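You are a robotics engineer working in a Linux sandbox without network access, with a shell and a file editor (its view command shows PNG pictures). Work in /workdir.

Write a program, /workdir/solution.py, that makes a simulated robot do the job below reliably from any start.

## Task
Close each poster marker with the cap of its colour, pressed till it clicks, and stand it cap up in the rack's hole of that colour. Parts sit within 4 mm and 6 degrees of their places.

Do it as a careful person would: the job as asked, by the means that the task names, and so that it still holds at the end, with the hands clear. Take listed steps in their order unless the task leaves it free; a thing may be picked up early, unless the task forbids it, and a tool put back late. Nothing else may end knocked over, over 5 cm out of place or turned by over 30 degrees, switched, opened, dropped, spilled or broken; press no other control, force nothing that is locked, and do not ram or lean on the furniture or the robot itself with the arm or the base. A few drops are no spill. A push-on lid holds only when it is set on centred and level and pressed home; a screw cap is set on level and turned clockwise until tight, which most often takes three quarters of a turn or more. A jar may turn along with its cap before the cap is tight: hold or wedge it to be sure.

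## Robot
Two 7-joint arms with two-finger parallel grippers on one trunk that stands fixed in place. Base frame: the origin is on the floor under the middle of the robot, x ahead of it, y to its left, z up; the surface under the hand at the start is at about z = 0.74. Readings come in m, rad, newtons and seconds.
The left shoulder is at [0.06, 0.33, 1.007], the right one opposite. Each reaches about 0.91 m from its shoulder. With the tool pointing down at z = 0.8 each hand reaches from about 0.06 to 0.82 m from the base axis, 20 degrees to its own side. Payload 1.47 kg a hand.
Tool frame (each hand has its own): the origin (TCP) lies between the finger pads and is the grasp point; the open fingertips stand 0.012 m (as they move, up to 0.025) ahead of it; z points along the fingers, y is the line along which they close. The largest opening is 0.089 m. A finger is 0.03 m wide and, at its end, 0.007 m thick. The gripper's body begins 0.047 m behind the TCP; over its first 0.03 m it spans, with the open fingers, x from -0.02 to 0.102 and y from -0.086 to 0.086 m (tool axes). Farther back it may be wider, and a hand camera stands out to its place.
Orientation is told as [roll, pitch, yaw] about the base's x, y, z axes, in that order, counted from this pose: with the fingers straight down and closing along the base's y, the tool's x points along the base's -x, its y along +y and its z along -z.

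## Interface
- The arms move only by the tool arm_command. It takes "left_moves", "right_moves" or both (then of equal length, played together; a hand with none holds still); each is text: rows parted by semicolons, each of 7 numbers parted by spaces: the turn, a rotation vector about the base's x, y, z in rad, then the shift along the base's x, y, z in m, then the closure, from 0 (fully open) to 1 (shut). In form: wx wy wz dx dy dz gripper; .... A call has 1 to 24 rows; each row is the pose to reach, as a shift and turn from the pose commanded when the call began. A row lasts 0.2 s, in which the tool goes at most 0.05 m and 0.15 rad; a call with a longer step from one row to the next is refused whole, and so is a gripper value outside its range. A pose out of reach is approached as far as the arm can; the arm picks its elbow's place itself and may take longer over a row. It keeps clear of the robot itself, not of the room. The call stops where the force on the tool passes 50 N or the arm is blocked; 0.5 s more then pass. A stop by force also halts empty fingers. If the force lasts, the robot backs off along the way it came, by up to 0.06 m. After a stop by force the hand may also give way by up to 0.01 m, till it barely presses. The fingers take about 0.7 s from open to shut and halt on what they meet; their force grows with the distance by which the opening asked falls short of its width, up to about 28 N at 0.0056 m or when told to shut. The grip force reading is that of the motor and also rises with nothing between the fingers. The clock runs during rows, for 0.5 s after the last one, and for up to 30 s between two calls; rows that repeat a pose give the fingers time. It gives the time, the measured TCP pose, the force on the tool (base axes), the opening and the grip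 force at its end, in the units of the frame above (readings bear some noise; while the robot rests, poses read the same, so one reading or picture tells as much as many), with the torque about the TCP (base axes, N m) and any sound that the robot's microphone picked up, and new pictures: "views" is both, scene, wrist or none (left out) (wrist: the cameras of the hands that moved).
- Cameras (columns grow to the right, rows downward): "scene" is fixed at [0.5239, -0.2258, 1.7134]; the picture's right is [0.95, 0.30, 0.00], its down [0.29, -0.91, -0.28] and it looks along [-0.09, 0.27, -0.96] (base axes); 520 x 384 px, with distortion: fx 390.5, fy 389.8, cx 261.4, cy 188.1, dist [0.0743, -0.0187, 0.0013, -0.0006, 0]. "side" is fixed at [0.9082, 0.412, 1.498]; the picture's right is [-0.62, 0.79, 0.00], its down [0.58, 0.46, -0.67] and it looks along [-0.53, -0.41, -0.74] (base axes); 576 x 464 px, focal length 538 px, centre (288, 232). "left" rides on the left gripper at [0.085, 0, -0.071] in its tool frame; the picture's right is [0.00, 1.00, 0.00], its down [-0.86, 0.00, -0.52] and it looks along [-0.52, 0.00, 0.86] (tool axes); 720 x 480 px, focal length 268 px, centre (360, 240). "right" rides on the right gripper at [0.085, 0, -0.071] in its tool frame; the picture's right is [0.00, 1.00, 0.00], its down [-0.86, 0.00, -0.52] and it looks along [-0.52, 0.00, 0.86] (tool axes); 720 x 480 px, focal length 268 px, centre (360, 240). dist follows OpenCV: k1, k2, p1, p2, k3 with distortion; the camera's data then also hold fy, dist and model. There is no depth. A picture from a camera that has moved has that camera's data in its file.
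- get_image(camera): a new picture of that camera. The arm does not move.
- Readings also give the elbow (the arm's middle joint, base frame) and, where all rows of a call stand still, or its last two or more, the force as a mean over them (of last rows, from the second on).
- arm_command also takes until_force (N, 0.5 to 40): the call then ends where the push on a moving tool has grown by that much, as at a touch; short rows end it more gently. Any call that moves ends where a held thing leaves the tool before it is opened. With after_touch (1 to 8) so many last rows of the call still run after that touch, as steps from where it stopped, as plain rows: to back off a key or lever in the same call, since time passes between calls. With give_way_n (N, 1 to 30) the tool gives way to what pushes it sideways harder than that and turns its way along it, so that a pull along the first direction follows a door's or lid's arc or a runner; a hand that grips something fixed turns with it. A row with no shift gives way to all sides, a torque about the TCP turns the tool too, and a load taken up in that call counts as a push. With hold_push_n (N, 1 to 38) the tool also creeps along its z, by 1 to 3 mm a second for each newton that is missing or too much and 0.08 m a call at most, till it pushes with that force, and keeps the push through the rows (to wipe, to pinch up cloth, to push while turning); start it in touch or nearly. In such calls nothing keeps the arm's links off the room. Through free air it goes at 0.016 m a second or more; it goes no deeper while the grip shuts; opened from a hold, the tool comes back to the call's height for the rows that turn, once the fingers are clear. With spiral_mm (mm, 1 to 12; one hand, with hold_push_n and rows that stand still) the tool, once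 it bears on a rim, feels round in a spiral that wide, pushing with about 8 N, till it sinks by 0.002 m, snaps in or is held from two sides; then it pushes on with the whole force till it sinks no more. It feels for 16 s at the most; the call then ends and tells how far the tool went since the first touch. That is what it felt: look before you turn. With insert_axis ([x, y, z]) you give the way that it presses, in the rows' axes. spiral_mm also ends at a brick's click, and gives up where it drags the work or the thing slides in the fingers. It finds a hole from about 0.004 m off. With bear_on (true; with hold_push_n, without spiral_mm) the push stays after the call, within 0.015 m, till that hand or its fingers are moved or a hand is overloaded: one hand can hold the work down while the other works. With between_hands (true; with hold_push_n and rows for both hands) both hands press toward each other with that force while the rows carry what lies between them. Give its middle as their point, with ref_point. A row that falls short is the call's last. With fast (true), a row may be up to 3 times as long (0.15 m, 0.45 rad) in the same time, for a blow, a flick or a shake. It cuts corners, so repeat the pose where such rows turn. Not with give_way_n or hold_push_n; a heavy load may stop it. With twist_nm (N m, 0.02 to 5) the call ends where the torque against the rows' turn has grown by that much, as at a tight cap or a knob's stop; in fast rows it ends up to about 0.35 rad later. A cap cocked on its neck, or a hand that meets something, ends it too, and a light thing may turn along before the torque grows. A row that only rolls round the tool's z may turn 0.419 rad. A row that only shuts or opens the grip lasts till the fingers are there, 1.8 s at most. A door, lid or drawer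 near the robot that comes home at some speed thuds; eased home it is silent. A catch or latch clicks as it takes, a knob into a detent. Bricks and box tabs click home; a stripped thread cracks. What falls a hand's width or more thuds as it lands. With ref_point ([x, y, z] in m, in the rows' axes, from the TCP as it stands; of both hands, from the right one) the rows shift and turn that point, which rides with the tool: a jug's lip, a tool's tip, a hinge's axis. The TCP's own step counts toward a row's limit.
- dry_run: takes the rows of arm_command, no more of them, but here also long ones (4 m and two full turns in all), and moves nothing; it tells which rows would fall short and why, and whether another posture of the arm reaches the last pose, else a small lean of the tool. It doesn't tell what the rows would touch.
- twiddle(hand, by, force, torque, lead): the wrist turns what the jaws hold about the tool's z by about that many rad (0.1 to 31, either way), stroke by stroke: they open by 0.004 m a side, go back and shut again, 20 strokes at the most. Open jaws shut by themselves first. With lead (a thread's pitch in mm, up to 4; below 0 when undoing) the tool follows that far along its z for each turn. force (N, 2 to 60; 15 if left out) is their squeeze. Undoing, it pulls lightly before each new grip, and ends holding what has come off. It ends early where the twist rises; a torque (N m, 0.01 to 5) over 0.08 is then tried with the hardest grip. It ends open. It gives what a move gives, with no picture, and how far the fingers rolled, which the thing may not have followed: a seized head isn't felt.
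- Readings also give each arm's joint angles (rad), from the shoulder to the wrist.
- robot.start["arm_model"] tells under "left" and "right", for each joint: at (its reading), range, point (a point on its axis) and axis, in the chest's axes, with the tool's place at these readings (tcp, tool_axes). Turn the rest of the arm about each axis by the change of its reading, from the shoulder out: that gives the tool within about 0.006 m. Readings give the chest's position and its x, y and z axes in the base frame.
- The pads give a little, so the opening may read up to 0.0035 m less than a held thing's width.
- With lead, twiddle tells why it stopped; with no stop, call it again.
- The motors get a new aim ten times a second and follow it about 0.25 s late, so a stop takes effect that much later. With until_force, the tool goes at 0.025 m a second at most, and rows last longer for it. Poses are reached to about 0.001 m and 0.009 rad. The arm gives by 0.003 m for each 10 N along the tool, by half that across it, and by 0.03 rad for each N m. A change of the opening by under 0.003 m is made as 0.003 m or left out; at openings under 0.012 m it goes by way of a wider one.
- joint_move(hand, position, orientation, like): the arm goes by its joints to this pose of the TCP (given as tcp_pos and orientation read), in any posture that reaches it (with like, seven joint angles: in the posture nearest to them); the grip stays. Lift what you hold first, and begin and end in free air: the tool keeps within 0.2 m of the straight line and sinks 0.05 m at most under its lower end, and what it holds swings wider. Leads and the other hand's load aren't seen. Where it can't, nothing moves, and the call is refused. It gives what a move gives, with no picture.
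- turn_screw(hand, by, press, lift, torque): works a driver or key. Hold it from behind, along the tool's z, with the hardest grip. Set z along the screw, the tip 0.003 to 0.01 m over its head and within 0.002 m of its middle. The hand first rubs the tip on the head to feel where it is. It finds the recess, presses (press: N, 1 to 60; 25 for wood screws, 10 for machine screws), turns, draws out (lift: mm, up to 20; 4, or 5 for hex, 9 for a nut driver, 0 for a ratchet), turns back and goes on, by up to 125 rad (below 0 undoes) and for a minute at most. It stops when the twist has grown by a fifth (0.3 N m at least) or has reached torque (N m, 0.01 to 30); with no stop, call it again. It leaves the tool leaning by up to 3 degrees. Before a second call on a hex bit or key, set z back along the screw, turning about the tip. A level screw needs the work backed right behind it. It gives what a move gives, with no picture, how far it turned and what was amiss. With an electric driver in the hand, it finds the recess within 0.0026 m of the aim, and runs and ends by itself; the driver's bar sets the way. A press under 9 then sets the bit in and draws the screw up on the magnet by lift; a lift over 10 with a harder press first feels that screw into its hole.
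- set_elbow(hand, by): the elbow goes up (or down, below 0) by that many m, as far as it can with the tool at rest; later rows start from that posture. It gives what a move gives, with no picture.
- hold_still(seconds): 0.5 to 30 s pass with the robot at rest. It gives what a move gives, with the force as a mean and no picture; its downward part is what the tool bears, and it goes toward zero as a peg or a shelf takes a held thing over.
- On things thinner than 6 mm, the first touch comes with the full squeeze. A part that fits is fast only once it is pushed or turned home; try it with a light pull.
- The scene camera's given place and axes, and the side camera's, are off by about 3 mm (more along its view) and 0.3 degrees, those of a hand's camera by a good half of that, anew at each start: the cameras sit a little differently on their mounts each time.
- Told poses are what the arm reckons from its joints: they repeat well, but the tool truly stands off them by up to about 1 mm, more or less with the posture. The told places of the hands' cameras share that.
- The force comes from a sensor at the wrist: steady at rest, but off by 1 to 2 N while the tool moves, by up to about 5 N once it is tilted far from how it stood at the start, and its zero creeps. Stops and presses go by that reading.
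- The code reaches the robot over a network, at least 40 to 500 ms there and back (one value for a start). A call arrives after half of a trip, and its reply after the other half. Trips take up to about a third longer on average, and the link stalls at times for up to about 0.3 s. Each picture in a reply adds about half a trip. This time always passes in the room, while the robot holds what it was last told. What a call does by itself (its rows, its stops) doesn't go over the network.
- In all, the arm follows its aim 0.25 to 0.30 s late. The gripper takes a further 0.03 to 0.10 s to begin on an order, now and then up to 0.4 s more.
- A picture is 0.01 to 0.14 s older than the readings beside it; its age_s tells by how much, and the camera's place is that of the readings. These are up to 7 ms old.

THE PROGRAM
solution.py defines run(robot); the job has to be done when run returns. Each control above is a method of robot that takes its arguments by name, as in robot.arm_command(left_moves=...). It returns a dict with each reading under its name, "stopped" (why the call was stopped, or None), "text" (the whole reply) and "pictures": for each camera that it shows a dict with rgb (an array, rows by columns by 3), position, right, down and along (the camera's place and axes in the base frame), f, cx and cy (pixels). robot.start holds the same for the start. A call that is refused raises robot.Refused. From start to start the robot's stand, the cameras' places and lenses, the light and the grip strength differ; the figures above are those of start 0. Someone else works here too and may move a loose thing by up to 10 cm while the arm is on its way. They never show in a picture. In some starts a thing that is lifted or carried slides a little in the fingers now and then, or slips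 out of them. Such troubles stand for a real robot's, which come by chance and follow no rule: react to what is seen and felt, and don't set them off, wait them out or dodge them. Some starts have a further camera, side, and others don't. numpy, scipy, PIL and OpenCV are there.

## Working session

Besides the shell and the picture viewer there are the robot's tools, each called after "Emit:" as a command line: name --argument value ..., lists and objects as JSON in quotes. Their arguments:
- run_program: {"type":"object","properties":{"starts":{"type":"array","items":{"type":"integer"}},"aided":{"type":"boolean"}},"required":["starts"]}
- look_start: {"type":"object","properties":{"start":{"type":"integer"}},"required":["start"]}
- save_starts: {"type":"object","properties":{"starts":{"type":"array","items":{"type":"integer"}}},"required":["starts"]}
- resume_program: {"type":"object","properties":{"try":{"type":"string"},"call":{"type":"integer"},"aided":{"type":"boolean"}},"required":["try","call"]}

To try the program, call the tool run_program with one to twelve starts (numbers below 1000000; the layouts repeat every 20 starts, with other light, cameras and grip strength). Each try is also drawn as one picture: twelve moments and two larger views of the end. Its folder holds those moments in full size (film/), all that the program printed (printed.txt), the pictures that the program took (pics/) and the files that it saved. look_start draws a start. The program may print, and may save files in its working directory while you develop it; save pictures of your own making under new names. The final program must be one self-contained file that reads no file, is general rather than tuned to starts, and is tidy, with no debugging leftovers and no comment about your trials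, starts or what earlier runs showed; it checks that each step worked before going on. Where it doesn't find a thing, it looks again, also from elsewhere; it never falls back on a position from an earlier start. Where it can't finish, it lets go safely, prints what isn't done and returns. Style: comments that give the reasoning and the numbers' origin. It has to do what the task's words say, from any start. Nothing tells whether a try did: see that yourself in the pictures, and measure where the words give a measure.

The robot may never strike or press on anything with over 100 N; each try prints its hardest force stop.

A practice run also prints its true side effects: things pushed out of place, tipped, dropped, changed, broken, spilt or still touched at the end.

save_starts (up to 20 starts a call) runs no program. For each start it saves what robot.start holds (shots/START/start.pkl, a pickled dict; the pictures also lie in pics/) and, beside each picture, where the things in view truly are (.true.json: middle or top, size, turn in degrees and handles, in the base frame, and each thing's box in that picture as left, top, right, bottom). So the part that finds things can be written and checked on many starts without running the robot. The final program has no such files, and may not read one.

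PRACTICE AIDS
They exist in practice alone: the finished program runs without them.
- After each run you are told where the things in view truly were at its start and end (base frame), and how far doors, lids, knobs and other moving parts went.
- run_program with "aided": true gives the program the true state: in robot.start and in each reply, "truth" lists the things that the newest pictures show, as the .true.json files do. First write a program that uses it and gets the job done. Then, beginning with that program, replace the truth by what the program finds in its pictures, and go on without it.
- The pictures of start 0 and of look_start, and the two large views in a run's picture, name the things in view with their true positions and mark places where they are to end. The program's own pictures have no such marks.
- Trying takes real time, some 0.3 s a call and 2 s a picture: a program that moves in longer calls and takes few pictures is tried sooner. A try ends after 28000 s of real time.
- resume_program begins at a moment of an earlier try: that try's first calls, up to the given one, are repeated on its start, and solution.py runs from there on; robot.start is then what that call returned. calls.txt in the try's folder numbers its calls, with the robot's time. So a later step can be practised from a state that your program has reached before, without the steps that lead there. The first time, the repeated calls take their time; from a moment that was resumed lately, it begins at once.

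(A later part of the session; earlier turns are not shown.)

```bash
cd /workdir; cat src/c2_eyes.py
```

```text
# ------------------------------------------------------------------------------------------------------ finding things

# Ways to look at the bench, as (heading toward the arm's own side, lean of the fingers). They differ in both so that
# each error of a camera's mount shifts the rack another way in each picture, and can be told from the rack's place.
VANTAGES = ((0, 0), (-80, 30), (-170, -15), (70, 15))
SEEN_WELL = 0.35      # share of an outline that must be in sight for a verdict on it


def convincing(part, score):
    """Scores of true matches are about 0.8, and 0.55 for black, which stands out less from the board."""
    return score > (0.36 if part and part.colour == "black" else 0.5)


class Eyes:
    """Keeps the bench's records, and the hands' records of what they hold, true to the pictures."""

    def __init__(self, body, bench):
        self.body, self.bench, self.random = body, bench, body.random
        self.mounts = {}
        self.mirages = []     # (part, place) that a look from afar gave and a close one refuted

    def view(self, camera, picture):
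        view = View(camera, picture, self.body.hands)
        view.correct(self.mounts.get(camera, np.zeros(6)))
        return view

    def look(self, hand=None):
        camera = hand.name if hand else "scene"
        return self.view(camera, self.body.robot.get_image(camera=camera)["pictures"][camera])

    def look_at(self, hand, aim, heading, lean, distance=0.28):
        """Go and take a picture of a place; returns a list of that view, or an empty one if the arm can't get there."""
        heading, lean = (x.ravel() for x in np.meshgrid(heading + np.arange(-40, 41, 20), lean + np.arange(-20, 21, 10)))
        R = turn(UP * (hand.side * heading[:, None] * DEG)) @ turn(np.outer(lean * DEG, [0, -1, 0])) @ FINGERS_DOWN
        # The fingers leave the picture free from 11 degrees behind their direction to 41 degrees ahead of it.
        p = aim - apply(R, CAMERA + distance * np.array([-np.sin(15 * DEG), 0, np.cos(15 * DEG)]))
        cost, Q = self.body.rate(hand, [(p - 0.07 * UP, R), (p, R)], hand.shape())
        cost += 0.008 * np.abs(heading - heading.mean()) + 0.02 * np.abs(lean - lean.mean())
        if cost.min() > 4 or not self.body.try_travel(hand, Q[cost.argmin()]):
            return []
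        return [self.look(hand)]

    def looks_around(self, middle):
        """Ever more pictures, from ever more sides, of the bench round a place."""
        yield [self.look()] + [self.look(hand) for hand in self.body.hands]
        for k, (heading, lean) in enumerate(VANTAGES):
            for hand in sorted(self.body.hands, key=lambda hand: hand.load is not None):
                aim = middle + [(-0.03, 0.0, 0.15, -0.08)[k], hand.side * (0.16, 0.0, 0.1, 0.3)[k], 0]
                yield self.look_at(hand, aim, heading, lean, 0.33) + [self.look()]

    def cover(self, view, part):
        """What hides a part (or, with None, the rack) in a view."""
        rods = [(other, other.rod) for other in self.bench.parts.values() if other.rod]
        rods += [(hand.load, hand.rod) for hand in self.body.hands if hand.load]
        balls = [rod_balls(other.kind, rod) for other, rod in rods if other is not part]
        if part and part.fast:
            # Its outline is lost against the rack's marks of its own colour, so these are blotted out near the lens.
            marks = placed(COLOUR_MARKS, self.bench.mouth(part.colour), self.bench.rack[1])
            balls.append(0.15 * marks + 0.85 * np.r_[view.position, 0])
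        return view.cover(balls, part and self.bench.rack)

    def sight(self, shape, view, reach):
        """Look for a shape within reach of its guess. Returns the match, and the sighting for `adjust`."""
        cover = self.cover(view, shape.part)
        match = shape.search_around([(view, cover)], reach, self.random)
        return match, (shape, view, *shape.edges(view, cover, match.origin, match.axes))

    def support(self, shape, views):
        """The score of a shape as it stands over all these views, and how much of it they show (1 for a full view)."""
        evidence, seen = np.sum([np.mean(shape.evidence(view, self.cover(view, shape.part), shape.origin[None],
                                                        shape.axes[None], 0.003), axis=(1, 2)) for view in views], axis=0)
        return evidence / (seen + 0.05), seen

    def seeds(self, view, cover, stuff, heights):
        """Random points, one at each of these heights, where the picture shows spots or strips of a stuff."""
        like = likeness(STUFFS.index(stuff), tone(view.rgb[::2, ::2]))
        spots = view.on_plane(view.rays, heights.mean())
        width = max(int(0.025 * view.focal[0] / max(view.position[2] - heights.mean(), 0.05)), 3)
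        weight = np.maximum(cv2.blur(like, (3, 3)) - cv2.blur(like, (width, width)) - 0.1, 0) ** 2
        weight = (weight * within_reach(spots) * ((spots - view.position) @ view.axes[:, 2] < cover)).ravel() + 1e-12
        chosen = self.random.choice(len(weight), len(heights), p=weight / weight.sum())
        return view.on_plane(view.rays.reshape(-1, 3)[chosen], heights)

    # ---- the rack

    def dot_colours(self, views, origin, axes):
        """How much each dot looks like each colour, summed over the views in which it shows."""
        total, share = np.zeros((HOLES, len(COLOURS))), np.full((HOLES, 1), 0.1)
        spots = np.c_[np.full(HOLES, DOT_X), PITCH * (np.arange(HOLES) - HOLES // 2), np.zeros(HOLES)]
        spots = origin + (spots[:, None] + 0.003 * level(np.arange(6) * 60 * DEG)) @ axes.T
        for view in views:
            local = (spots - view.position) @ view.axes
            pixels = view.project(local)
            seen = uncovered(self.cover(view, None), pixels, local[..., 2])[..., None]
            tones = tone(view.sample(pixels))[:, :, None]
            total += np.mean(likeness(np.arange(len(COLOURS)), tones) * seen, axis=1)
            share += seen.mean(axis=1)
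        return total / share

    def out_of_step(self, views, origin, axes):
        """Whether the dots' colours fit the known order clearly better when shifted by whole holes."""
        colours = self.dot_colours(views, origin, axes)[:, [COLOURS.index(colour) for colour in self.bench.order]]
        return max(np.trace(colours, shift) for shift in (-3, -2, -1, 1, 2, 3)) > np.trace(colours) + 0.7

    def seek_rack(self, views, count=8000):
        """Search the whole bench for the rack. Tells whether all of it was found."""
        shape, freedom, best = RackShape(None, None), RACK_SPREAD * [1, 1, 0, 0, 0, 1], None
        for view in views:
            cover = self.cover(view, None)
            axes = turn(UP * self.random.uniform(-np.pi, np.pi, (count, 1)))
            origins = self.seeds(view, cover, "hole", np.full(count, self.bench.floor + 2 * RACK_HALF[2]))
            origins -= axes[:, :, 1] * PITCH * self.random.integers(-3, 4, (count, 1))
            match = shape.search([(view, cover)], origins, axes, freedom, self.random)
            # A match that is out by whole holes is nearly as good, so those are tried too.
            origins = match.origin + np.outer(np.arange(-4, 5) * PITCH, match.axes[:, 1])
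            match = shape.search([(view, cover)], origins, np.tile(match.axes, (9, 1, 1)), freedom, self.random)
            if not best or match.score * match.seen > best.score * best.seen:
                best = match
        if not convincing(None, best.score) or best.seen < (0.5 if self.bench.order else 0.9):
            return False
        if self.bench.order and self.out_of_step(views, best.origin, best.axes):
            return False
        self.bench.set_rack(best.origin, best.axes)
        return True

    def find_rack(self, views):
        if not (self.seek_rack(views) or any(self.seek_rack(more) for more in self.looks_around(self.bench.middle))):
            raise Trouble("the rack can't be found")

    def rack_in_place(self, views):
        """Whether the rack is where it was, for all that these views show. If it is not, it is looked for."""
        score, seen = self.support(RackShape(*self.bench.rack), views)
        if seen > SEEN_WELL and score < 0.25 or self.out_of_step(views, *self.bench.rack):
            self.find_rack(views)
            return False
        return True

    def survey(self):
        """Find the rack, calibrate the cameras on it, read its colours and find the parts."""
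        bench, sightings = self.bench, []
        views = [self.view(camera, picture) for camera, picture in self.body.robot.start["pictures"].items()]
        self.find_rack(views)
        views = [self.look()]
        for hand in self.body.hands:
            for heading, lean in VANTAGES:
                views += self.look_at(hand, bench.rack[0] + (0.5 if heading == 0 else 0.2) * (
                    bench.middle + [0, 0.25 * hand.side, 0] - bench.rack[0]), heading, lean)
        shape = RackShape(*bench.rack)
        shape.spread = spread_of((15, 15, 4), (0.3, 0.3, 4))
        for view in views:
            match, sighting = self.sight(shape, view, spread_of((8, 8, 5), (0.3, 0.3, 1.5)))
            if convincing(None, match.score) and match.seen > 0.6:
                sightings.append(sighting)
        if len(sightings) < 4:
            raise Trouble("the rack is not where it was first seen")
        change = adjust(sightings, calibrate=True)
        self.mounts.update({camera: self.mounts.get(camera, 0) + step for camera, step in change.items()})
        for view in views:
            view.correct(change.get(view.camera, np.zeros(6)))
        bench.floor = shape.origin[2] - 2 * RACK_HALF[2]
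        bench.set_rack(shape.origin, shape.axes)

        colours = self.dot_colours(views, *bench.rack)
        holes, order = linear_sum_assignment(-colours)
        if np.sort(colours[holes, order])[1] < 0.15:     # six sure ones settle the seventh
            raise Trouble("the rack's colours can't be read")
        bench.order = [COLOURS[k] for k in order]
        self.review([view for view in views if view.camera in change])
        markers = [part for part in bench.parts.values() if part.rod and part.kind == "marker"]
        bench.chocks = np.vstack([rod_balls(part.kind, part.rod) for part in markers] + [np.zeros(4)])
        for part in bench.parts.values():
            part.sure = part.rod is not None

    # ---- parts on the bench

    def resting(self, part, rod):
        """The shape of a part that lies, stands or leans as this rod says."""
        rise = abs(rod.axis[2])
        spread = UPRIGHT if rise > 0.999 else LYING if rise < 0.002 else LEANING
        return PartShape(part, rod, part.length / 2, level(0.0) if rise > 0.999 else np.cross(UP, rod.axis), spread)

    def candidates(self, part, view, thorough, count=4000):
        """The best match for a part in a view for each way in which it may rest: lying or standing on the board; if
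        thorough, also on the table beside the board and, for a marker, standing on the rack or leaning on something."""
        look, random = (view, self.cover(view, part)), self.random
        ways = [(np.zeros(count), LYING, 0.0), (np.full(count // 4, np.pi / 2), UPRIGHT, 0.0)]
        if thorough:
            ways += [(slope, freedom, -BOARD_RISE) for slope, freedom, _ in ways]
        if thorough and part.kind != "cap":
            ways += [(*ways[1][:2], 2 * RACK_HALF[2]), (random.uniform(-1.4, 1.4, 4 * count), LEANING, 0.0)]
        for slope, freedom, ground in ways:
            heading = random.uniform(0, 2 * np.pi, len(slope))
            axes = frame(level(heading) * np.cos(slope)[:, None] + UP * np.sin(slope)[:, None], level(heading + np.pi / 2))
            s = np.zeros(len(slope))     # where the seed is on the part, counted from its middle
            if part.kind != "cap":       # on the coloured piece at the butt, or on that at the other end
                s = random.uniform(LABEL[1] - part.length, LABEL[0], len(slope)) % part.length - part.length / 2
            heights = ground + part.radius * np.cos(slope) + part.length / 2 * np.abs(np.sin(slope)) + s * np.sin(slope)
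            origins = self.seeds(*look, part.colour, self.bench.floor + heights) - axes[:, :, 0] * s[:, None]
            shape = PartShape(part, Rod(origins[0], UP), part.length / 2, level(0.0), freedom)
            match = shape.search([look], origins, axes, freedom, random)
            if part.kind != "cap" and freedom is not UPRIGHT:     # the label alone matches both ways round
                flipped = match.origin + match.axes[:, 0] * (sum(LABEL) - part.length), match.axes * [-1, -1, 1]
                other = shape.search([look], flipped[0][None], flipped[1][None], freedom, random)
                match = max(match, other, key=lambda match: match.score * match.seen)
            if convincing(part, match.score) and match.seen > SEEN_WELL:
                yield Rod(match.origin, match.axes[:, 0]).slid(-part.length / 2)

    def seek(self, part, views, thorough=False, doubt=0.0):
        """The place of a part that fits all these views best, or None. One picture alone can't always tell a standing
        cap from a lying one, nor a black one from a shadow. The score has to be convincing with `doubt` to spare."""
        best, best_score = None, 0
        for view in views:
            for rod in self.candidates(part, view, thorough):
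                score, middle = self.support(self.resting(part, rod), views)[0], rod.at(part.length / 2)
                refuted = any(other is part and np.linalg.norm(middle - place) < 0.012 for other, place in self.mirages)
                if convincing(part, score - doubt) and score > best_score and not refuted:
                    best, best_score = rod, score
            if best and convincing(part, best_score - 0.25):
                break
        return best

    def loose_parts(self):
        """Markers come first, since a cap also fits a marker's coloured end unless that marker is known."""
        held = [hand.load for hand in self.body.hands]
        return sorted((part for part in self.bench.parts.values() if part not in held and not part.racked),
                      key=lambda part: part.kind == "cap")

    def review(self, views, but=None):
        """Look for the loose parts whose places are unknown, or plainly empty. Till a part is seen elsewhere its old
        place is kept, so that the hands keep off it."""
        for part in self.loose_parts():
            score, seen = self.support(self.resting(part, part.rod), views) if part.rod else (0.0, 1.0)
            if part is not but and seen > 0.6 and not convincing(part, score + 0.2):
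                if rod := self.seek(part, views, doubt=0.15 if part.rod else 0.0):
                    part.rod, part.sure = rod, False

    def mouth_first(self, part, rod, views):
        """A cap's outline is the same both ways round. But across its closed end the tones spread by 0.05 to 0.11, and
        across its bore, with its light and shade, by more. Each view votes, by how large it shows an end."""
        face, vote = np.multiply.outer([0.0015, 0.0033, 0.005], around(rod.axis, np.arange(12) * 30 * DEG)), 0.0
        for view in views:
            sight = view.position - rod.at(CAP_L / 2)
            facing = unit(sight) @ rod.axis
            local = (rod.at(CAP_L * (facing > 0)) + face - view.position) @ view.axes
            pixels = view.project(local)
            seen = uncovered(self.cover(view, part), pixels, local[..., 2])
            if seen.mean() > 0.7:
                uneven = np.log(tone(view.sample(pixels))[seen].std(axis=0).mean() / 0.115 + 0.01)
                vote += np.clip(uneven, -0.6, 0.6) * facing ** 3 / (sight @ sight)
        return rod.reversed(CAP_L) if vote > 0 else rod

    def fell_into_its_hole(self, part, views):
        if part.fast and self.stands(part, views):
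            part.rod, part.racked = self.bench.seat(part.colour), True
        return part.racked

    def examine(self, part):
        """Look closely, from two sides, at where a part seems to be; at a lying cap also from its ends."""
        place = part.rod.at(part.length / 2)
        hand = min(self.body.hands, key=lambda hand: (hand.load is not None, -hand.side * place[1]))
        distance = 0.22 + 0.06 * (part.kind != "cap") * abs(part.rod.axis[2])
        views = [view for heading in (-55, 55) for view in self.look_at(hand, place, heading, 25, distance)]
        if len(views) < 2:
            views += self.look_at(hand.other, place, 0, 25, distance + 0.03) + [self.look()]
        if self.fell_into_its_hole(part, views):
            return
        part.rod, part.sure = self.seek(part, views, thorough=True), True
        if part.rod is None:
            self.mirages.append((part, place))
        elif part.kind == "cap" and part.rod.axis[2] < 0.5:
            for x, y, _ in (part.rod.axis, -part.rod.axis):
                views += self.look_at(hand, part.rod.at(CAP_L / 2), hand.side * np.arctan2(y, x) / DEG, 35, 0.2)
            part.rod = self.mouth_first(part, part.rod, views)
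        self.review(views, but=part)

    def find(self, parts):
        """Look, from ever more sides, till the places of these parts are sure."""
        looks, count = self.looks_around(self.bench.middle), 0
        while wanted := [part for part in self.loose_parts() if part in parts and not (part.rod and part.sure)]:
            if wanted[0].rod:
                self.examine(wanted[0])
                continue
            views, count = next(looks, None), count + 1
            if views is None:
                self.mirages.clear()
                raise Trouble(f"the {wanted[0]} can't be found")
            self.fell_into_its_hole(wanted[0], views)
            self.review(views)
            if wanted[0].rod is None and count > 1:
                wanted[0].rod, wanted[0].sure = self.seek(wanted[0], views, thorough=True), False

    def update(self, view, part):
        """Place a part exactly from a close view. If it is not where it was, it has to be examined anew."""
        shape, was = self.resting(part, part.rod), part.rod
        shape.sheen = 0.6
        match, sighting = self.sight(shape, view, 0.6 * shape.spread)
        adjust([sighting])
        part.sure = (convincing(part, match.score - 0.05) and match.seen > SEEN_WELL
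                     and np.linalg.norm(match.origin - was.at(part.length / 2)) < 0.009)
        part.rod = shape.rod if part.sure else self.seek(part, [view]) or was
        self.review([view], but=part)

    # ---- parts in the hands and in the rack

    def held_shape(self, hand, views):
        """The shape of a hand's load, and its sightings. The fingers centre a part between them, so it is looked for in
        their middle plane. It is taken to have slid only if another pose fits clearly better in every view. One view
        leaves depth and slant open, so it takes two to tell that a part has swung round, or that a cap has slid."""
        part, grip = hand.load, Rod(hand.grip.base * [1, 0, 1], hand.grip.axis * [1, 0, 1])
        shape = PartShape(part, grip.carried(hand.p, hand.R), hand.held_at, hand.R[:, 1], HELD)
        shape.sheen, shape.hiding = 0.7, 0.25
        if part.colour == "black":     # the fingers, the floor and the wall pass for black as well
            shape.spill = 0.15
        looks = [(view, self.cover(view, part)) for view in views if self.support(shape, [view])[1] > 0.17]
        if len(looks) > (part.kind == "cap"):
            best = near = shape.search_around(looks, 0.5 * HELD_REACH, self.random, 300)
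            for reach in (SLID_REACH, SWUNG_REACH)[:len(looks)] if near.score < 0.7 else ():
                far = shape.search_around(looks, reach, self.random, 3000)
                if far.score > max(best.score + 0.12, 0.5) and far.seen > 0.15:
                    best = far
            if best is not near:
                shape.origin, shape.axes, shape.spread = best.origin, best.axes, HELD * [1.5, 1, 2, 1, 3, 1]
        shape.lenience, shape.hiding = 0.35, 1.0     # against the window and the wall its colour is less sure
        results = [self.sight(shape, view, HELD_REACH) for view, _ in looks]
        return shape, [sighting for match, sighting in results if match.score > 0.4]

    def measure_held(self, views, with_rack=False, rounds=3):
        """Correct the grips of the hands that took these views and, with_rack, the rack's place, all in one fit. A fit
        clings to the old grip, so it is repeated from the new one where a part has slid."""
        hands = sorted((view.hand for view in views if view.hand.load), key=lambda hand: hand.held_at)
        shapes, sightings = {}, []
        for hand in hands:
            if hand.load not in shapes:
                shapes[hand.load], seen = self.held_shape(hand, views)
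                if not seen and hand.load.kind != "cap":     # a cap may be all but hidden by the fingers
                    raise Trouble(f"the {hand.load} isn't seen in the {hand.name} hand")
                sightings += seen
        rack = RackShape(*self.bench.rack)
        for view in views if with_rack else ():
            match, sighting = self.sight(rack, view, RACK_SPREAD * [0.5, 0.5, 1, 1, 1, 0.3])
            if convincing(None, match.score) and match.seen > 0.15:
                sightings.append(sighting)
        adjust(sightings)
        self.bench.set_rack(rack.origin, rack.axes)
        slid = max(np.linalg.norm(shapes[hand.load].rod.base - hand.rod.base) for hand in hands)
        for hand in hands:
            rod = shapes[hand.load].rod
            if hand.load.kind == "cap" and rod.axis @ hand.rod.axis < np.cos(50 * DEG):
                rod = self.mouth_first(hand.load, rod, views)
            hand.grip = rod.seen_from(hand.p, hand.R)
        if slid > 0.0025 and rounds > 1:
            self.measure_held(views, with_rack, rounds - 1)

    def stands(self, part, views):
        """Whether any of these views shows a closed marker standing cap up on the floor of its hole."""
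        seat = self.bench.seat(part.colour)
        shape = PartShape(part, seat, HOLE_DEPTH / 2, level(0.0), RACKED)
        shape.lenience, shape.sheen = 0.35, 0.7
        for view in views:
            match = self.sight(shape, view, RACKED)[0]
            if match.score > 0.5 and match.seen > 0.25 and np.linalg.norm(match.origin - shape.origin) < 0.008:
                return True
        return False

    def check_racked(self, parts, views):
        """See that these markers stand in their holes. Those that no look from any side shows there are lost."""
        looks = self.looks_around(self.bench.rack[0])
        while parts := [part for part in parts if not self.stands(part, views)]:
            if (views := next(looks, None)) is None:
                break
            self.rack_in_place(views)
        for part in parts:
            part.rod, part.racked = None, False
```

```bash
cd /workdir; sed -n 1,300p src/d_job.py
```

```text
# ------------------------------------------------------------------------------------------------------------- the job

def lying_grip(s, degrees):
    """A grip on a lying rod: the fingers' lowest corner comes 6.5 mm under its axis, just short of the board."""
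    angle = degrees * DEG
    return grip_of(s, 0.025 - (0.0065 - 0.015 * abs(np.cos(angle))) / abs(np.sin(angle)), angle)


def cap_grip(degrees):
    """A grip on a cap from its closed end. Some 10 mm at the mouth stay free, for the cameras to see."""
    return grip_of(0.010 + 0.005 * abs(np.sin(degrees * DEG)), 0.025, degrees * DEG)


# Grips, each with a cost that says how much less it is liked. A marker is held near its middle, with the camera on
# the nib's side; held at other angles than these, it can't be set on the board with room left for the other hand.
# Grips of negative angle let the tool lean back over the rack, which lengthens the arm's reach.
BARREL_GRIPS = [(lying_grip(s, angle), 15 * abs(s - 0.055) + (abs(angle - 90) / 25) ** 3)
                for s in (0.045, 0.055, 0.070) for angle in (75, 90, 105)]
CAP_GRIPS = ([(cap_grip(angle), max(0.025 * angle, -0.003 * angle)) for angle in (30, 15, 0, -15, -25, -35)]
             + [(lying_grip(0.023, angle), 0.01 * (90 + angle)) for angle in (-90, -75, -60)])
STANDING_GRIPS = [(cap_grip(angle).slid(-SHOULDER), 0.003 * abs(angle)) for angle in (-20, -35, -50, -62)]
# Grips for a part that lies awkwardly and only has to be got up.
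ANY_GRIPS = {kind: [(lying_grip(s, angle), 0.3 + 10 * abs(s - places[0])) for s in places for angle in (60, 90, 120, -60, -90, -120)]
             for kind, places in (("cap", [0.017]), ("marker", [0.055, 0.012, 0.030, 0.075, 0.092]),
                                  ("closed", [0.055, 0.012, 0.030, 0.075, 0.128]))}
FINGERTIPS = [(grip_of(SHOULDER + CAP_L, 0.025, 0.0), 0.0)]     # the shut fingers' ends on top of the cap

TOUCH = 4.0           # N; the force reading is off by 1 to 2 N while the tool moves
PASSING = 0.034       # opening in a hand-over: 8 mm of play on each side of the cap
RELEASE = 0.027       # opening in the rack, where the next cap stands 29 mm from the fingers' middle

Plan = namedtuple("Plan", "cost posture p R grip opening")


class Job:
    def __init__(self, robot):
        self.bench = Bench()
        self.body = Body(robot, self.bench)
        self.eyes = Eyes(self.body, self.bench)
        self.hands, self.parts = self.body.hands, self.bench.parts
        self.failures = dict.fromkeys(COLOURS, 0)
        self.colour = COLOURS[0]     # the one being worked on

    def cheapest(self, cost):
        """The index of the least cost. After failures chance has a say, so that the same way isn't tried for ever."""
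        doubt = 0.08 * max(self.failures[self.colour] - 1, 0)
        return int(np.argmin(cost + self.body.random.uniform(0, doubt, len(cost))))

    def holders(self, part):
        """The hands that hold a part, the one nearer to the butt first."""
        return sorted((hand for hand in self.hands if hand.load is part), key=lambda hand: hand.held_at)

    def look_with_both(self):
        self.eyes.measure_held([self.eyes.look(hand) for hand in self.hands])
        for hand in self.hands:
            if hand.load:
                hand.load.sure = True

    # ---- picking up and laying down

    def plan_pick(self, hand, part, grips):
        closings = around(part.rod.axis, np.arange(0, 360, 15) * DEG)
        closings = closings[np.abs(closings[:, 2]) < 0.1]     # level, or one finger would meet the board first
        p, R = (np.concatenate(x) for x in zip(*(tool_for(grip, part.rod, closings) for grip, _ in grips)))
        which = np.repeat(np.arange(len(grips)), len(closings))
        stations = [(p, R), (p + 0.06 * UP, R), (p - 0.03 * R[:, :, 2], R), (p - 0.07 * R[:, :, 2], R)]
        sink = 0.004 + max(self.bench.floor + part.radius - part.rod.at(part.length / 2)[2], 0)
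        plans = []
        for opening, dislike in ((0.042, 0.0), (0.027, 0.3)):
            cost, Q = self.body.rate(hand, stations, hand.shape(opening, loaded=False), part, sink)
            cost += dislike + np.array([penalty for _, penalty in grips])[which]
            i = self.cheapest(cost)
            plans.append(Plan(cost[i], Q[i], p[i], R[i], grips[which[i]][0], opening))
        return min(plans, key=lambda plan: plan.cost)

    def pick(self, hand, part, grips):
        """Hover over the part, look at it, and take it. If it is not where it was, the hand follows it."""
        body = self.body
        for looks in range(5):
            looked = looks > 0 and part.sure
            self.eyes.find([part])
            plan = self.plan_pick(hand, part, grips)
            if not np.isfinite(plan.cost):
                raise Trouble(f"the {hand.name} hand can't get at the {part}")
            body.open(hand, plan.opening)
            if looked and hand.is_near(plan.p - 0.07 * plan.R[:, 2], plan.R):
                break
            body.travel(hand, plan.posture)
            self.eyes.update(self.eyes.look(hand), part)
        else:
            raise Trouble(f"the place of the {part} doesn't settle")

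        # A lying part is held low, so there the fingers feel for the board; beside a standing one they touch nothing.
        inward, lying = plan.R[:, 2], abs(part.rod.axis[2]) < 0.5
        body.glide(hand, plan.p - 0.035 * inward, plan.R)
        touched = body.glide(hand, plan.p + (0.006 if lying else 0.0) * inward, touch=TOUCH)
        short = (plan.p - hand.p) @ inward
        if touched:
            body.back_off(hand, 0.003)
        if short < 0.005:
            body.shut(hand)
        part.sure = False
        if short >= 0.005 or abs(hand.opening - 2 * part.radius) > 0.0045:
            felt = "met something" if short >= 0.005 else f"shut to {hand.opening * 1000:.0f} mm"
            body.open(hand, plan.opening)
            body.back_off(hand, 0.07)
            raise Trouble(f"the fingers {felt} at the {part}")
        hand.load, hand.grip, part.rod = part, plan.grip, None
        body.glide(hand, hand.p + 0.06 * UP)

    def drag_clear(self, part):
        """Where no hand gets its fingers round a lying part, the shut fingertips are set on it and draw it to where it
        is freer. Along its axis it follows them; sideways it rolls, so it goes half as far and may not leave their
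        30 mm of width."""
        body, rod, random, count = self.body, part.rod, self.body.random, 500
        side = unit(np.cross(UP, rod.axis))
        begin, end = random.uniform(-0.012, 0.012, (2, count, 1))     # the fingertips' middle, from the part's
        along = random.uniform(-0.06, 0.06, (count, 1)) * random.integers(0, 2, (count, 1))
        facing = side * random.choice([-1, 1], (count, 1))
        R = frame(facing, np.cross(facing, UP))
        p = rod.at(random.uniform(0.3, 0.7, (count, 1)) * part.length) + begin * side + (part.radius + 0.025) * UP
        shift, way = (along * rod.axis + times * (end - begin) * side for times in (1, 2))
        gaps = self.bench.gap(placed(rod_balls(part.kind, rod), shift, np.eye(3))[:, :, None], but=part)
        freedom = np.minimum(gaps, 0.04).mean(axis=1) + np.minimum(gaps.min(axis=1), 0.0)
        rated = [body.rate(hand, [(p, R), (p + way, R), (p + 0.05 * UP, R)], hand.shape(0.0), part) for hand in self.hands]
        cost = np.concatenate([cost - 150 * freedom for cost, _ in rated])
        k, i = divmod(self.cheapest(cost), count)
        if not np.isfinite(cost.min()) or abs(rod.axis[2]) > 0.9:
            raise Trouble(f"no hand can get at the {part}")
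        hand = self.hands[k]
        body.shut(hand)
        body.travel(hand, rated[k][1][i])
        body.glide(hand, p[i] + 0.012 * UP, R[i])
        part.sure = False
        body.glide(hand, p[i] - 0.005 * UP, touch=TOUCH)
        if hand.p[2] < p[i, 2] + 0.005:     # the first rows stand still while the push builds up
            body.play({hand: np.outer(np.maximum(np.arange(-5, 19), 0) / 18, np.r_[0, 0, 0, way[i]])}, hold_push_n=TOUCH)
        body.glide(hand, hand.p + 0.06 * UP)

    def get_up(self, part, grips):
        """Pick a part up with the hand that does it best; `grips` has a list for each hand."""
        for _ in range(4):
            self.eyes.find([part])
            if part.racked:
                return
            costs = {hand: self.plan_pick(hand, part, grips[hand]).cost for hand in self.hands}
            hand = min(costs, key=costs.get)
            if np.isfinite(costs[hand]):
                return self.pick(hand, part, grips[hand])
            self.drag_clear(part)
        raise Trouble(f"the {part} doesn't come clear")

    def lay_down(self, hand):
        """Lay the held part on a free spot of the board that both hands can reach."""
        body, part, random, count = self.body, hand.load, self.body.random, 600
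        spots = self.bench.middle + np.c_[random.uniform(-0.09, 0.03, count), random.uniform(-0.25, 0.25, count),
                                          np.zeros(count)]
        # Where the grip lets the part neither lie flat nor stand, its lower end is set on the board, and it tips over.
        slope = random.choice([0, 0, 0, 0, -20, 20, -40, 40, -55, 55, 90 * (part.kind == "cap")], (count, 1)) * DEG
        heading = random.uniform(0, 2 * np.pi, count)
        axis = level(heading) * np.cos(slope) + UP * np.sin(slope)
        height = 0.006 + part.radius * np.cos(slope) + part.length / 2 * np.abs(np.sin(slope))
        rods = Rod(spots + UP * height - axis * part.length / 2, axis)
        p, R = tool_for(hand.grip, rods, level(heading + random.choice([-0.5, 0.5], count) * np.pi))
        stations = [(p, R), (p - 0.06 * R[:, :, 2], R), (p + 0.06 * UP, R)]
        cost, Q = body.rate(hand, stations, hand.shape(PASSING), sink=0.002)
        balls = placed(rod_balls(part.kind, hand.grip), p, R)
        around_it = np.minimum(self.bench.gap(balls), ball_gap(balls, self.bench.chocks))
        cost += 3 * (np.abs(slope[:, 0]) % (90 * DEG)) + 40 * np.maximum(0.03 - around_it, 0)
        cost += 3 * np.abs(spots[:, 1] - self.bench.middle[1])
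        i = self.cheapest(cost)
        if not np.isfinite(cost[i]):
            raise Trouble(f"no free spot for the {part}")
        body.travel(hand, Q[i])
        body.glide(hand, p[i] + 0.015 * UP, R[i])
        if body.glide(hand, p[i] - 0.012 * UP, touch=TOUCH):
            body.glide(hand, hand.p + 0.002 * UP)
        part.rod, part.sure = hand.rod, False
        self.let_go(hand)

    def fetch(self, marker, cap):
        """Get the marker into one hand and the cap into the other; returns the two hands in that order."""
        def cap_grips(hand):
            # A grip on the cap from which the marker can later be stood saves a hand-over.
            return [(grip, penalty + min(self.plan_stand(hand, grip.slid(-SHOULDER)).cost, 0.4))
                    for grip, penalty in CAP_GRIPS]

        def cost(hand, part, grips):
            if hand.load or self.holders(part):
                return 0.0 if hand.load is part else np.inf
            return self.plan_pick(hand, part, grips).cost

        for _ in range(3):
            self.eyes.find([marker, cap])
            steps = [[(hand, marker, BARREL_GRIPS), (hand.other, cap, cap_grips(hand.other))] for hand in self.hands]
            costs = np.array([[cost(*step) for step in pair] for pair in steps])
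            # Arms that reach across each other have to take turns.
            apart = np.diff([(self.holders(part)[0].p if part.rod is None else part.rod.base)[1] for part in (cap, marker)])
            best = (costs.sum(axis=1) + [hand.side * apart[0] < 0 for hand in self.hands]).argmin()
            if np.isfinite(costs[best].sum()):
                # The hand that is nearer to the middle goes first, which clears the way for the other.
                for hand, part, grips in sorted(steps[best], key=lambda step: abs(step[0].p[1] - self.bench.middle[1])):
                    if not hand.load:
                        self.pick(hand, part, grips)
                return steps[best][0][0], steps[best][1][0]
            # A part lies awkwardly, or both lie where only one hand reaches: lay one of them down anew.
            if not any(hand.load for hand in self.hands):
                part = cap if np.isinf(costs[:, 1]).sum() >= np.isinf(costs[:, 0]).sum() else marker
                self.get_up(part, dict.fromkeys(self.hands, ANY_GRIPS[part.kind] + CAP_GRIPS * (part is cap)))
            self.lay_down(next(hand for hand in self.hands if hand.load))
        raise Trouble(f"the {marker} and its cap can't be taken one in each hand")

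    # ---- the two hands together

    def bring_together(self, holder, second, grips, to_press):
        """Carry the holder's marker to where the second hand can reach it with one of these grips, and set that hand
        ready. For a press the marker is set on the board, nib up, and the hand waits beyond the nib: the board then
        bears a force that would make the marker slide in the fingers. Else the hand waits drawn back."""
        body, random, count, rolls = self.body, self.body.random, 100, 12
        # Steeper than 62 degrees, the butt needs a friction of only 0.5 to stay where it is on the board.
        slope = random.uniform(62 if to_press else 0, 82, (count, 1)) * DEG
        axis = level(random.normal(90 * second.side, 45, count) * DEG) * np.cos(slope) + UP * np.sin(slope)
        span = 0.09 + 0.03 * min(self.failures[self.colour], 3)
        base = self.bench.middle + random.uniform([-span - 0.01, -span, 0.004], [0.04, span, 0.004], (count, 3))
        if not to_press:
            base += random.uniform(0.12, 0.17, (count, 1)) * UP - SHOULDER * axis * [0.5, 0.5, 1]
        closing = around(axis, random.uniform(0, 2 * np.pi, count))
        may_stay = holder.rod.axis[2] > 0.85 and holder.rod.base[2] < self.bench.floor + 0.008
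        if may_stay:
            base[0], axis[0], closing[0] = holder.rod.base, holder.rod.axis, holder.R[:, 1]
        rods = Rod(np.repeat(base, rolls, axis=0), np.repeat(axis, rolls, axis=0))
        spin = rods.axis * np.tile(np.arange(rolls) * 2 * np.pi / rolls, count)[:, None]
        closing = apply(turn(spin), np.repeat(closing, rolls, axis=0))

        def rate(hand, grip, shape, begin):
            p, R = tool_for(grip, rods, closing)
            back = p - 0.06 * R[:, :, 2]
            stations = [(p, R), (back, R), (back if begin is None else p + begin, R)]
            cost, Q = body.rate(hand, stations, shape, sink=0.005)
            sight = unit(across(p + apply(R, CAMERA) - rods.base, rods.axis)).reshape(count, rolls, 3)
            return cost.reshape(count, rolls), sight, Q, stations

        hand_shape = holder.shape(PASSING, loaded=False)
        held_shape = np.vstack([hand_shape, rod_balls("closed", holder.grip)])
        cost, sight, Q, stations = rate(holder, holder.grip, held_shape, 0.025 * UP * to_press)
        if may_stay:
            cost[0, 0], Q[0] = -0.5, holder.q
        options = []
        for grip, penalty in grips:
            cost2, sight2, Q2, stations2 = rate(second, grip, hand_shape, 0.05 * rods.axis if to_press else None)
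            # Each camera is blind to depth, so they should look at the marker from sides that are at right angles.
            total = cost[:, :, None] + cost2[:, None, :] + penalty + 1.5 * (sight @ np.swapaxes(sight2, 1, 2)) ** 2
            # Whether the hands keep clear of each other depends only on their rolls; the arms are checked below.
            one = placed(held_shape, *(x[:rolls, None] for x in stations[0]))
            two = np.concatenate([placed(hand_shape, p[:rolls], R[:rolls]) for p, R in stations2], axis=1)
            total[:, ball_gap(one, two) < 0.004] = np.inf
            options += [(total[n, i, j], n * rolls + i, n * rolls + j, grip, Q2, stations2)
                        for n, i, j in np.argwhere(total < 4)]
        for _, i, j, grip, Q2, stations2 in sorted(options, key=lambda option: option[0])[:1500]:
            p, R = stations[0][0][i], stations[0][1][i]
            one = np.vstack([placed(held_shape, p, R), holder.whole(Q[i], hand_shape)[0, len(hand_shape):]])
            two = np.vstack([placed(hand_shape, p[j], R[j]) for p, R in stations2] + [*second.whole(Q2[j], hand_shape)])
            if ball_gap(one, two) > 0.004:
                break
        else:
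            raise Trouble(f"no place where both hands can reach the {holder.load}")
        if not (may_stay and i == 0):
            body.travel(holder, Q[i])
            if to_press and not body.glide(holder, p - 0.015 * UP, R, touch=TOUCH):
                body.glide(holder, p + 0.025 * UP)
                self.eyes.measure_held([self.eyes.look(holder)])
                raise Trouble(f"the {holder.load} didn't meet the board")
        body.travel(second, Q2[j], shoo=False)
        return grip

    def put_cap_on(self, holder, capper):
        """Line the cap up with the nib by sight and slide it on till it rests on the marker's neck."""
        body = self.body
        self.bring_together(holder, capper, [(capper.grip.slid(-SHOULDER), 0.0)], to_press=True)
        on_the_nib = 0
        for _ in range(8):
            self.look_with_both()
            marker, cap = holder.rod, capper.rod
            aim = marker.at(MARKER_L + 0.007)     # near enough for the holder's camera to see the cap's mouth
            p, R = tool_for(capper.grip, Rod(aim, marker.axis), capper.R[:, 1])
            tilt = np.linalg.norm(swing(cap.axis, marker.axis))
            if tilt > 20 * DEG or np.linalg.norm(across(aim - cap.base, marker.axis)) > 0.02:
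                raise Trouble(f"the {holder.load} or its cap has shifted in the fingers")
            body.glide(capper, p, R)
            # After a small correction about a millimetre of error is left, which the neck's cone takes up.
            if tilt > 5 * DEG or np.linalg.norm(aim - cap.base) > 0.004:
                continue
            unloaded = capper.force
            touched = body.glide(capper, p - marker.axis * (MARKER_L - SHOULDER + 0.012), R, touch=TOUCH)
            mouth_at = (capper.rod.base - holder.rod.base) @ marker.axis
            if body.clicked or touched and mouth_at < SHOULDER + 0.007:
                colour = holder.load.colour
                del self.parts[colour, "marker"], self.parts[colour, "cap"]
```

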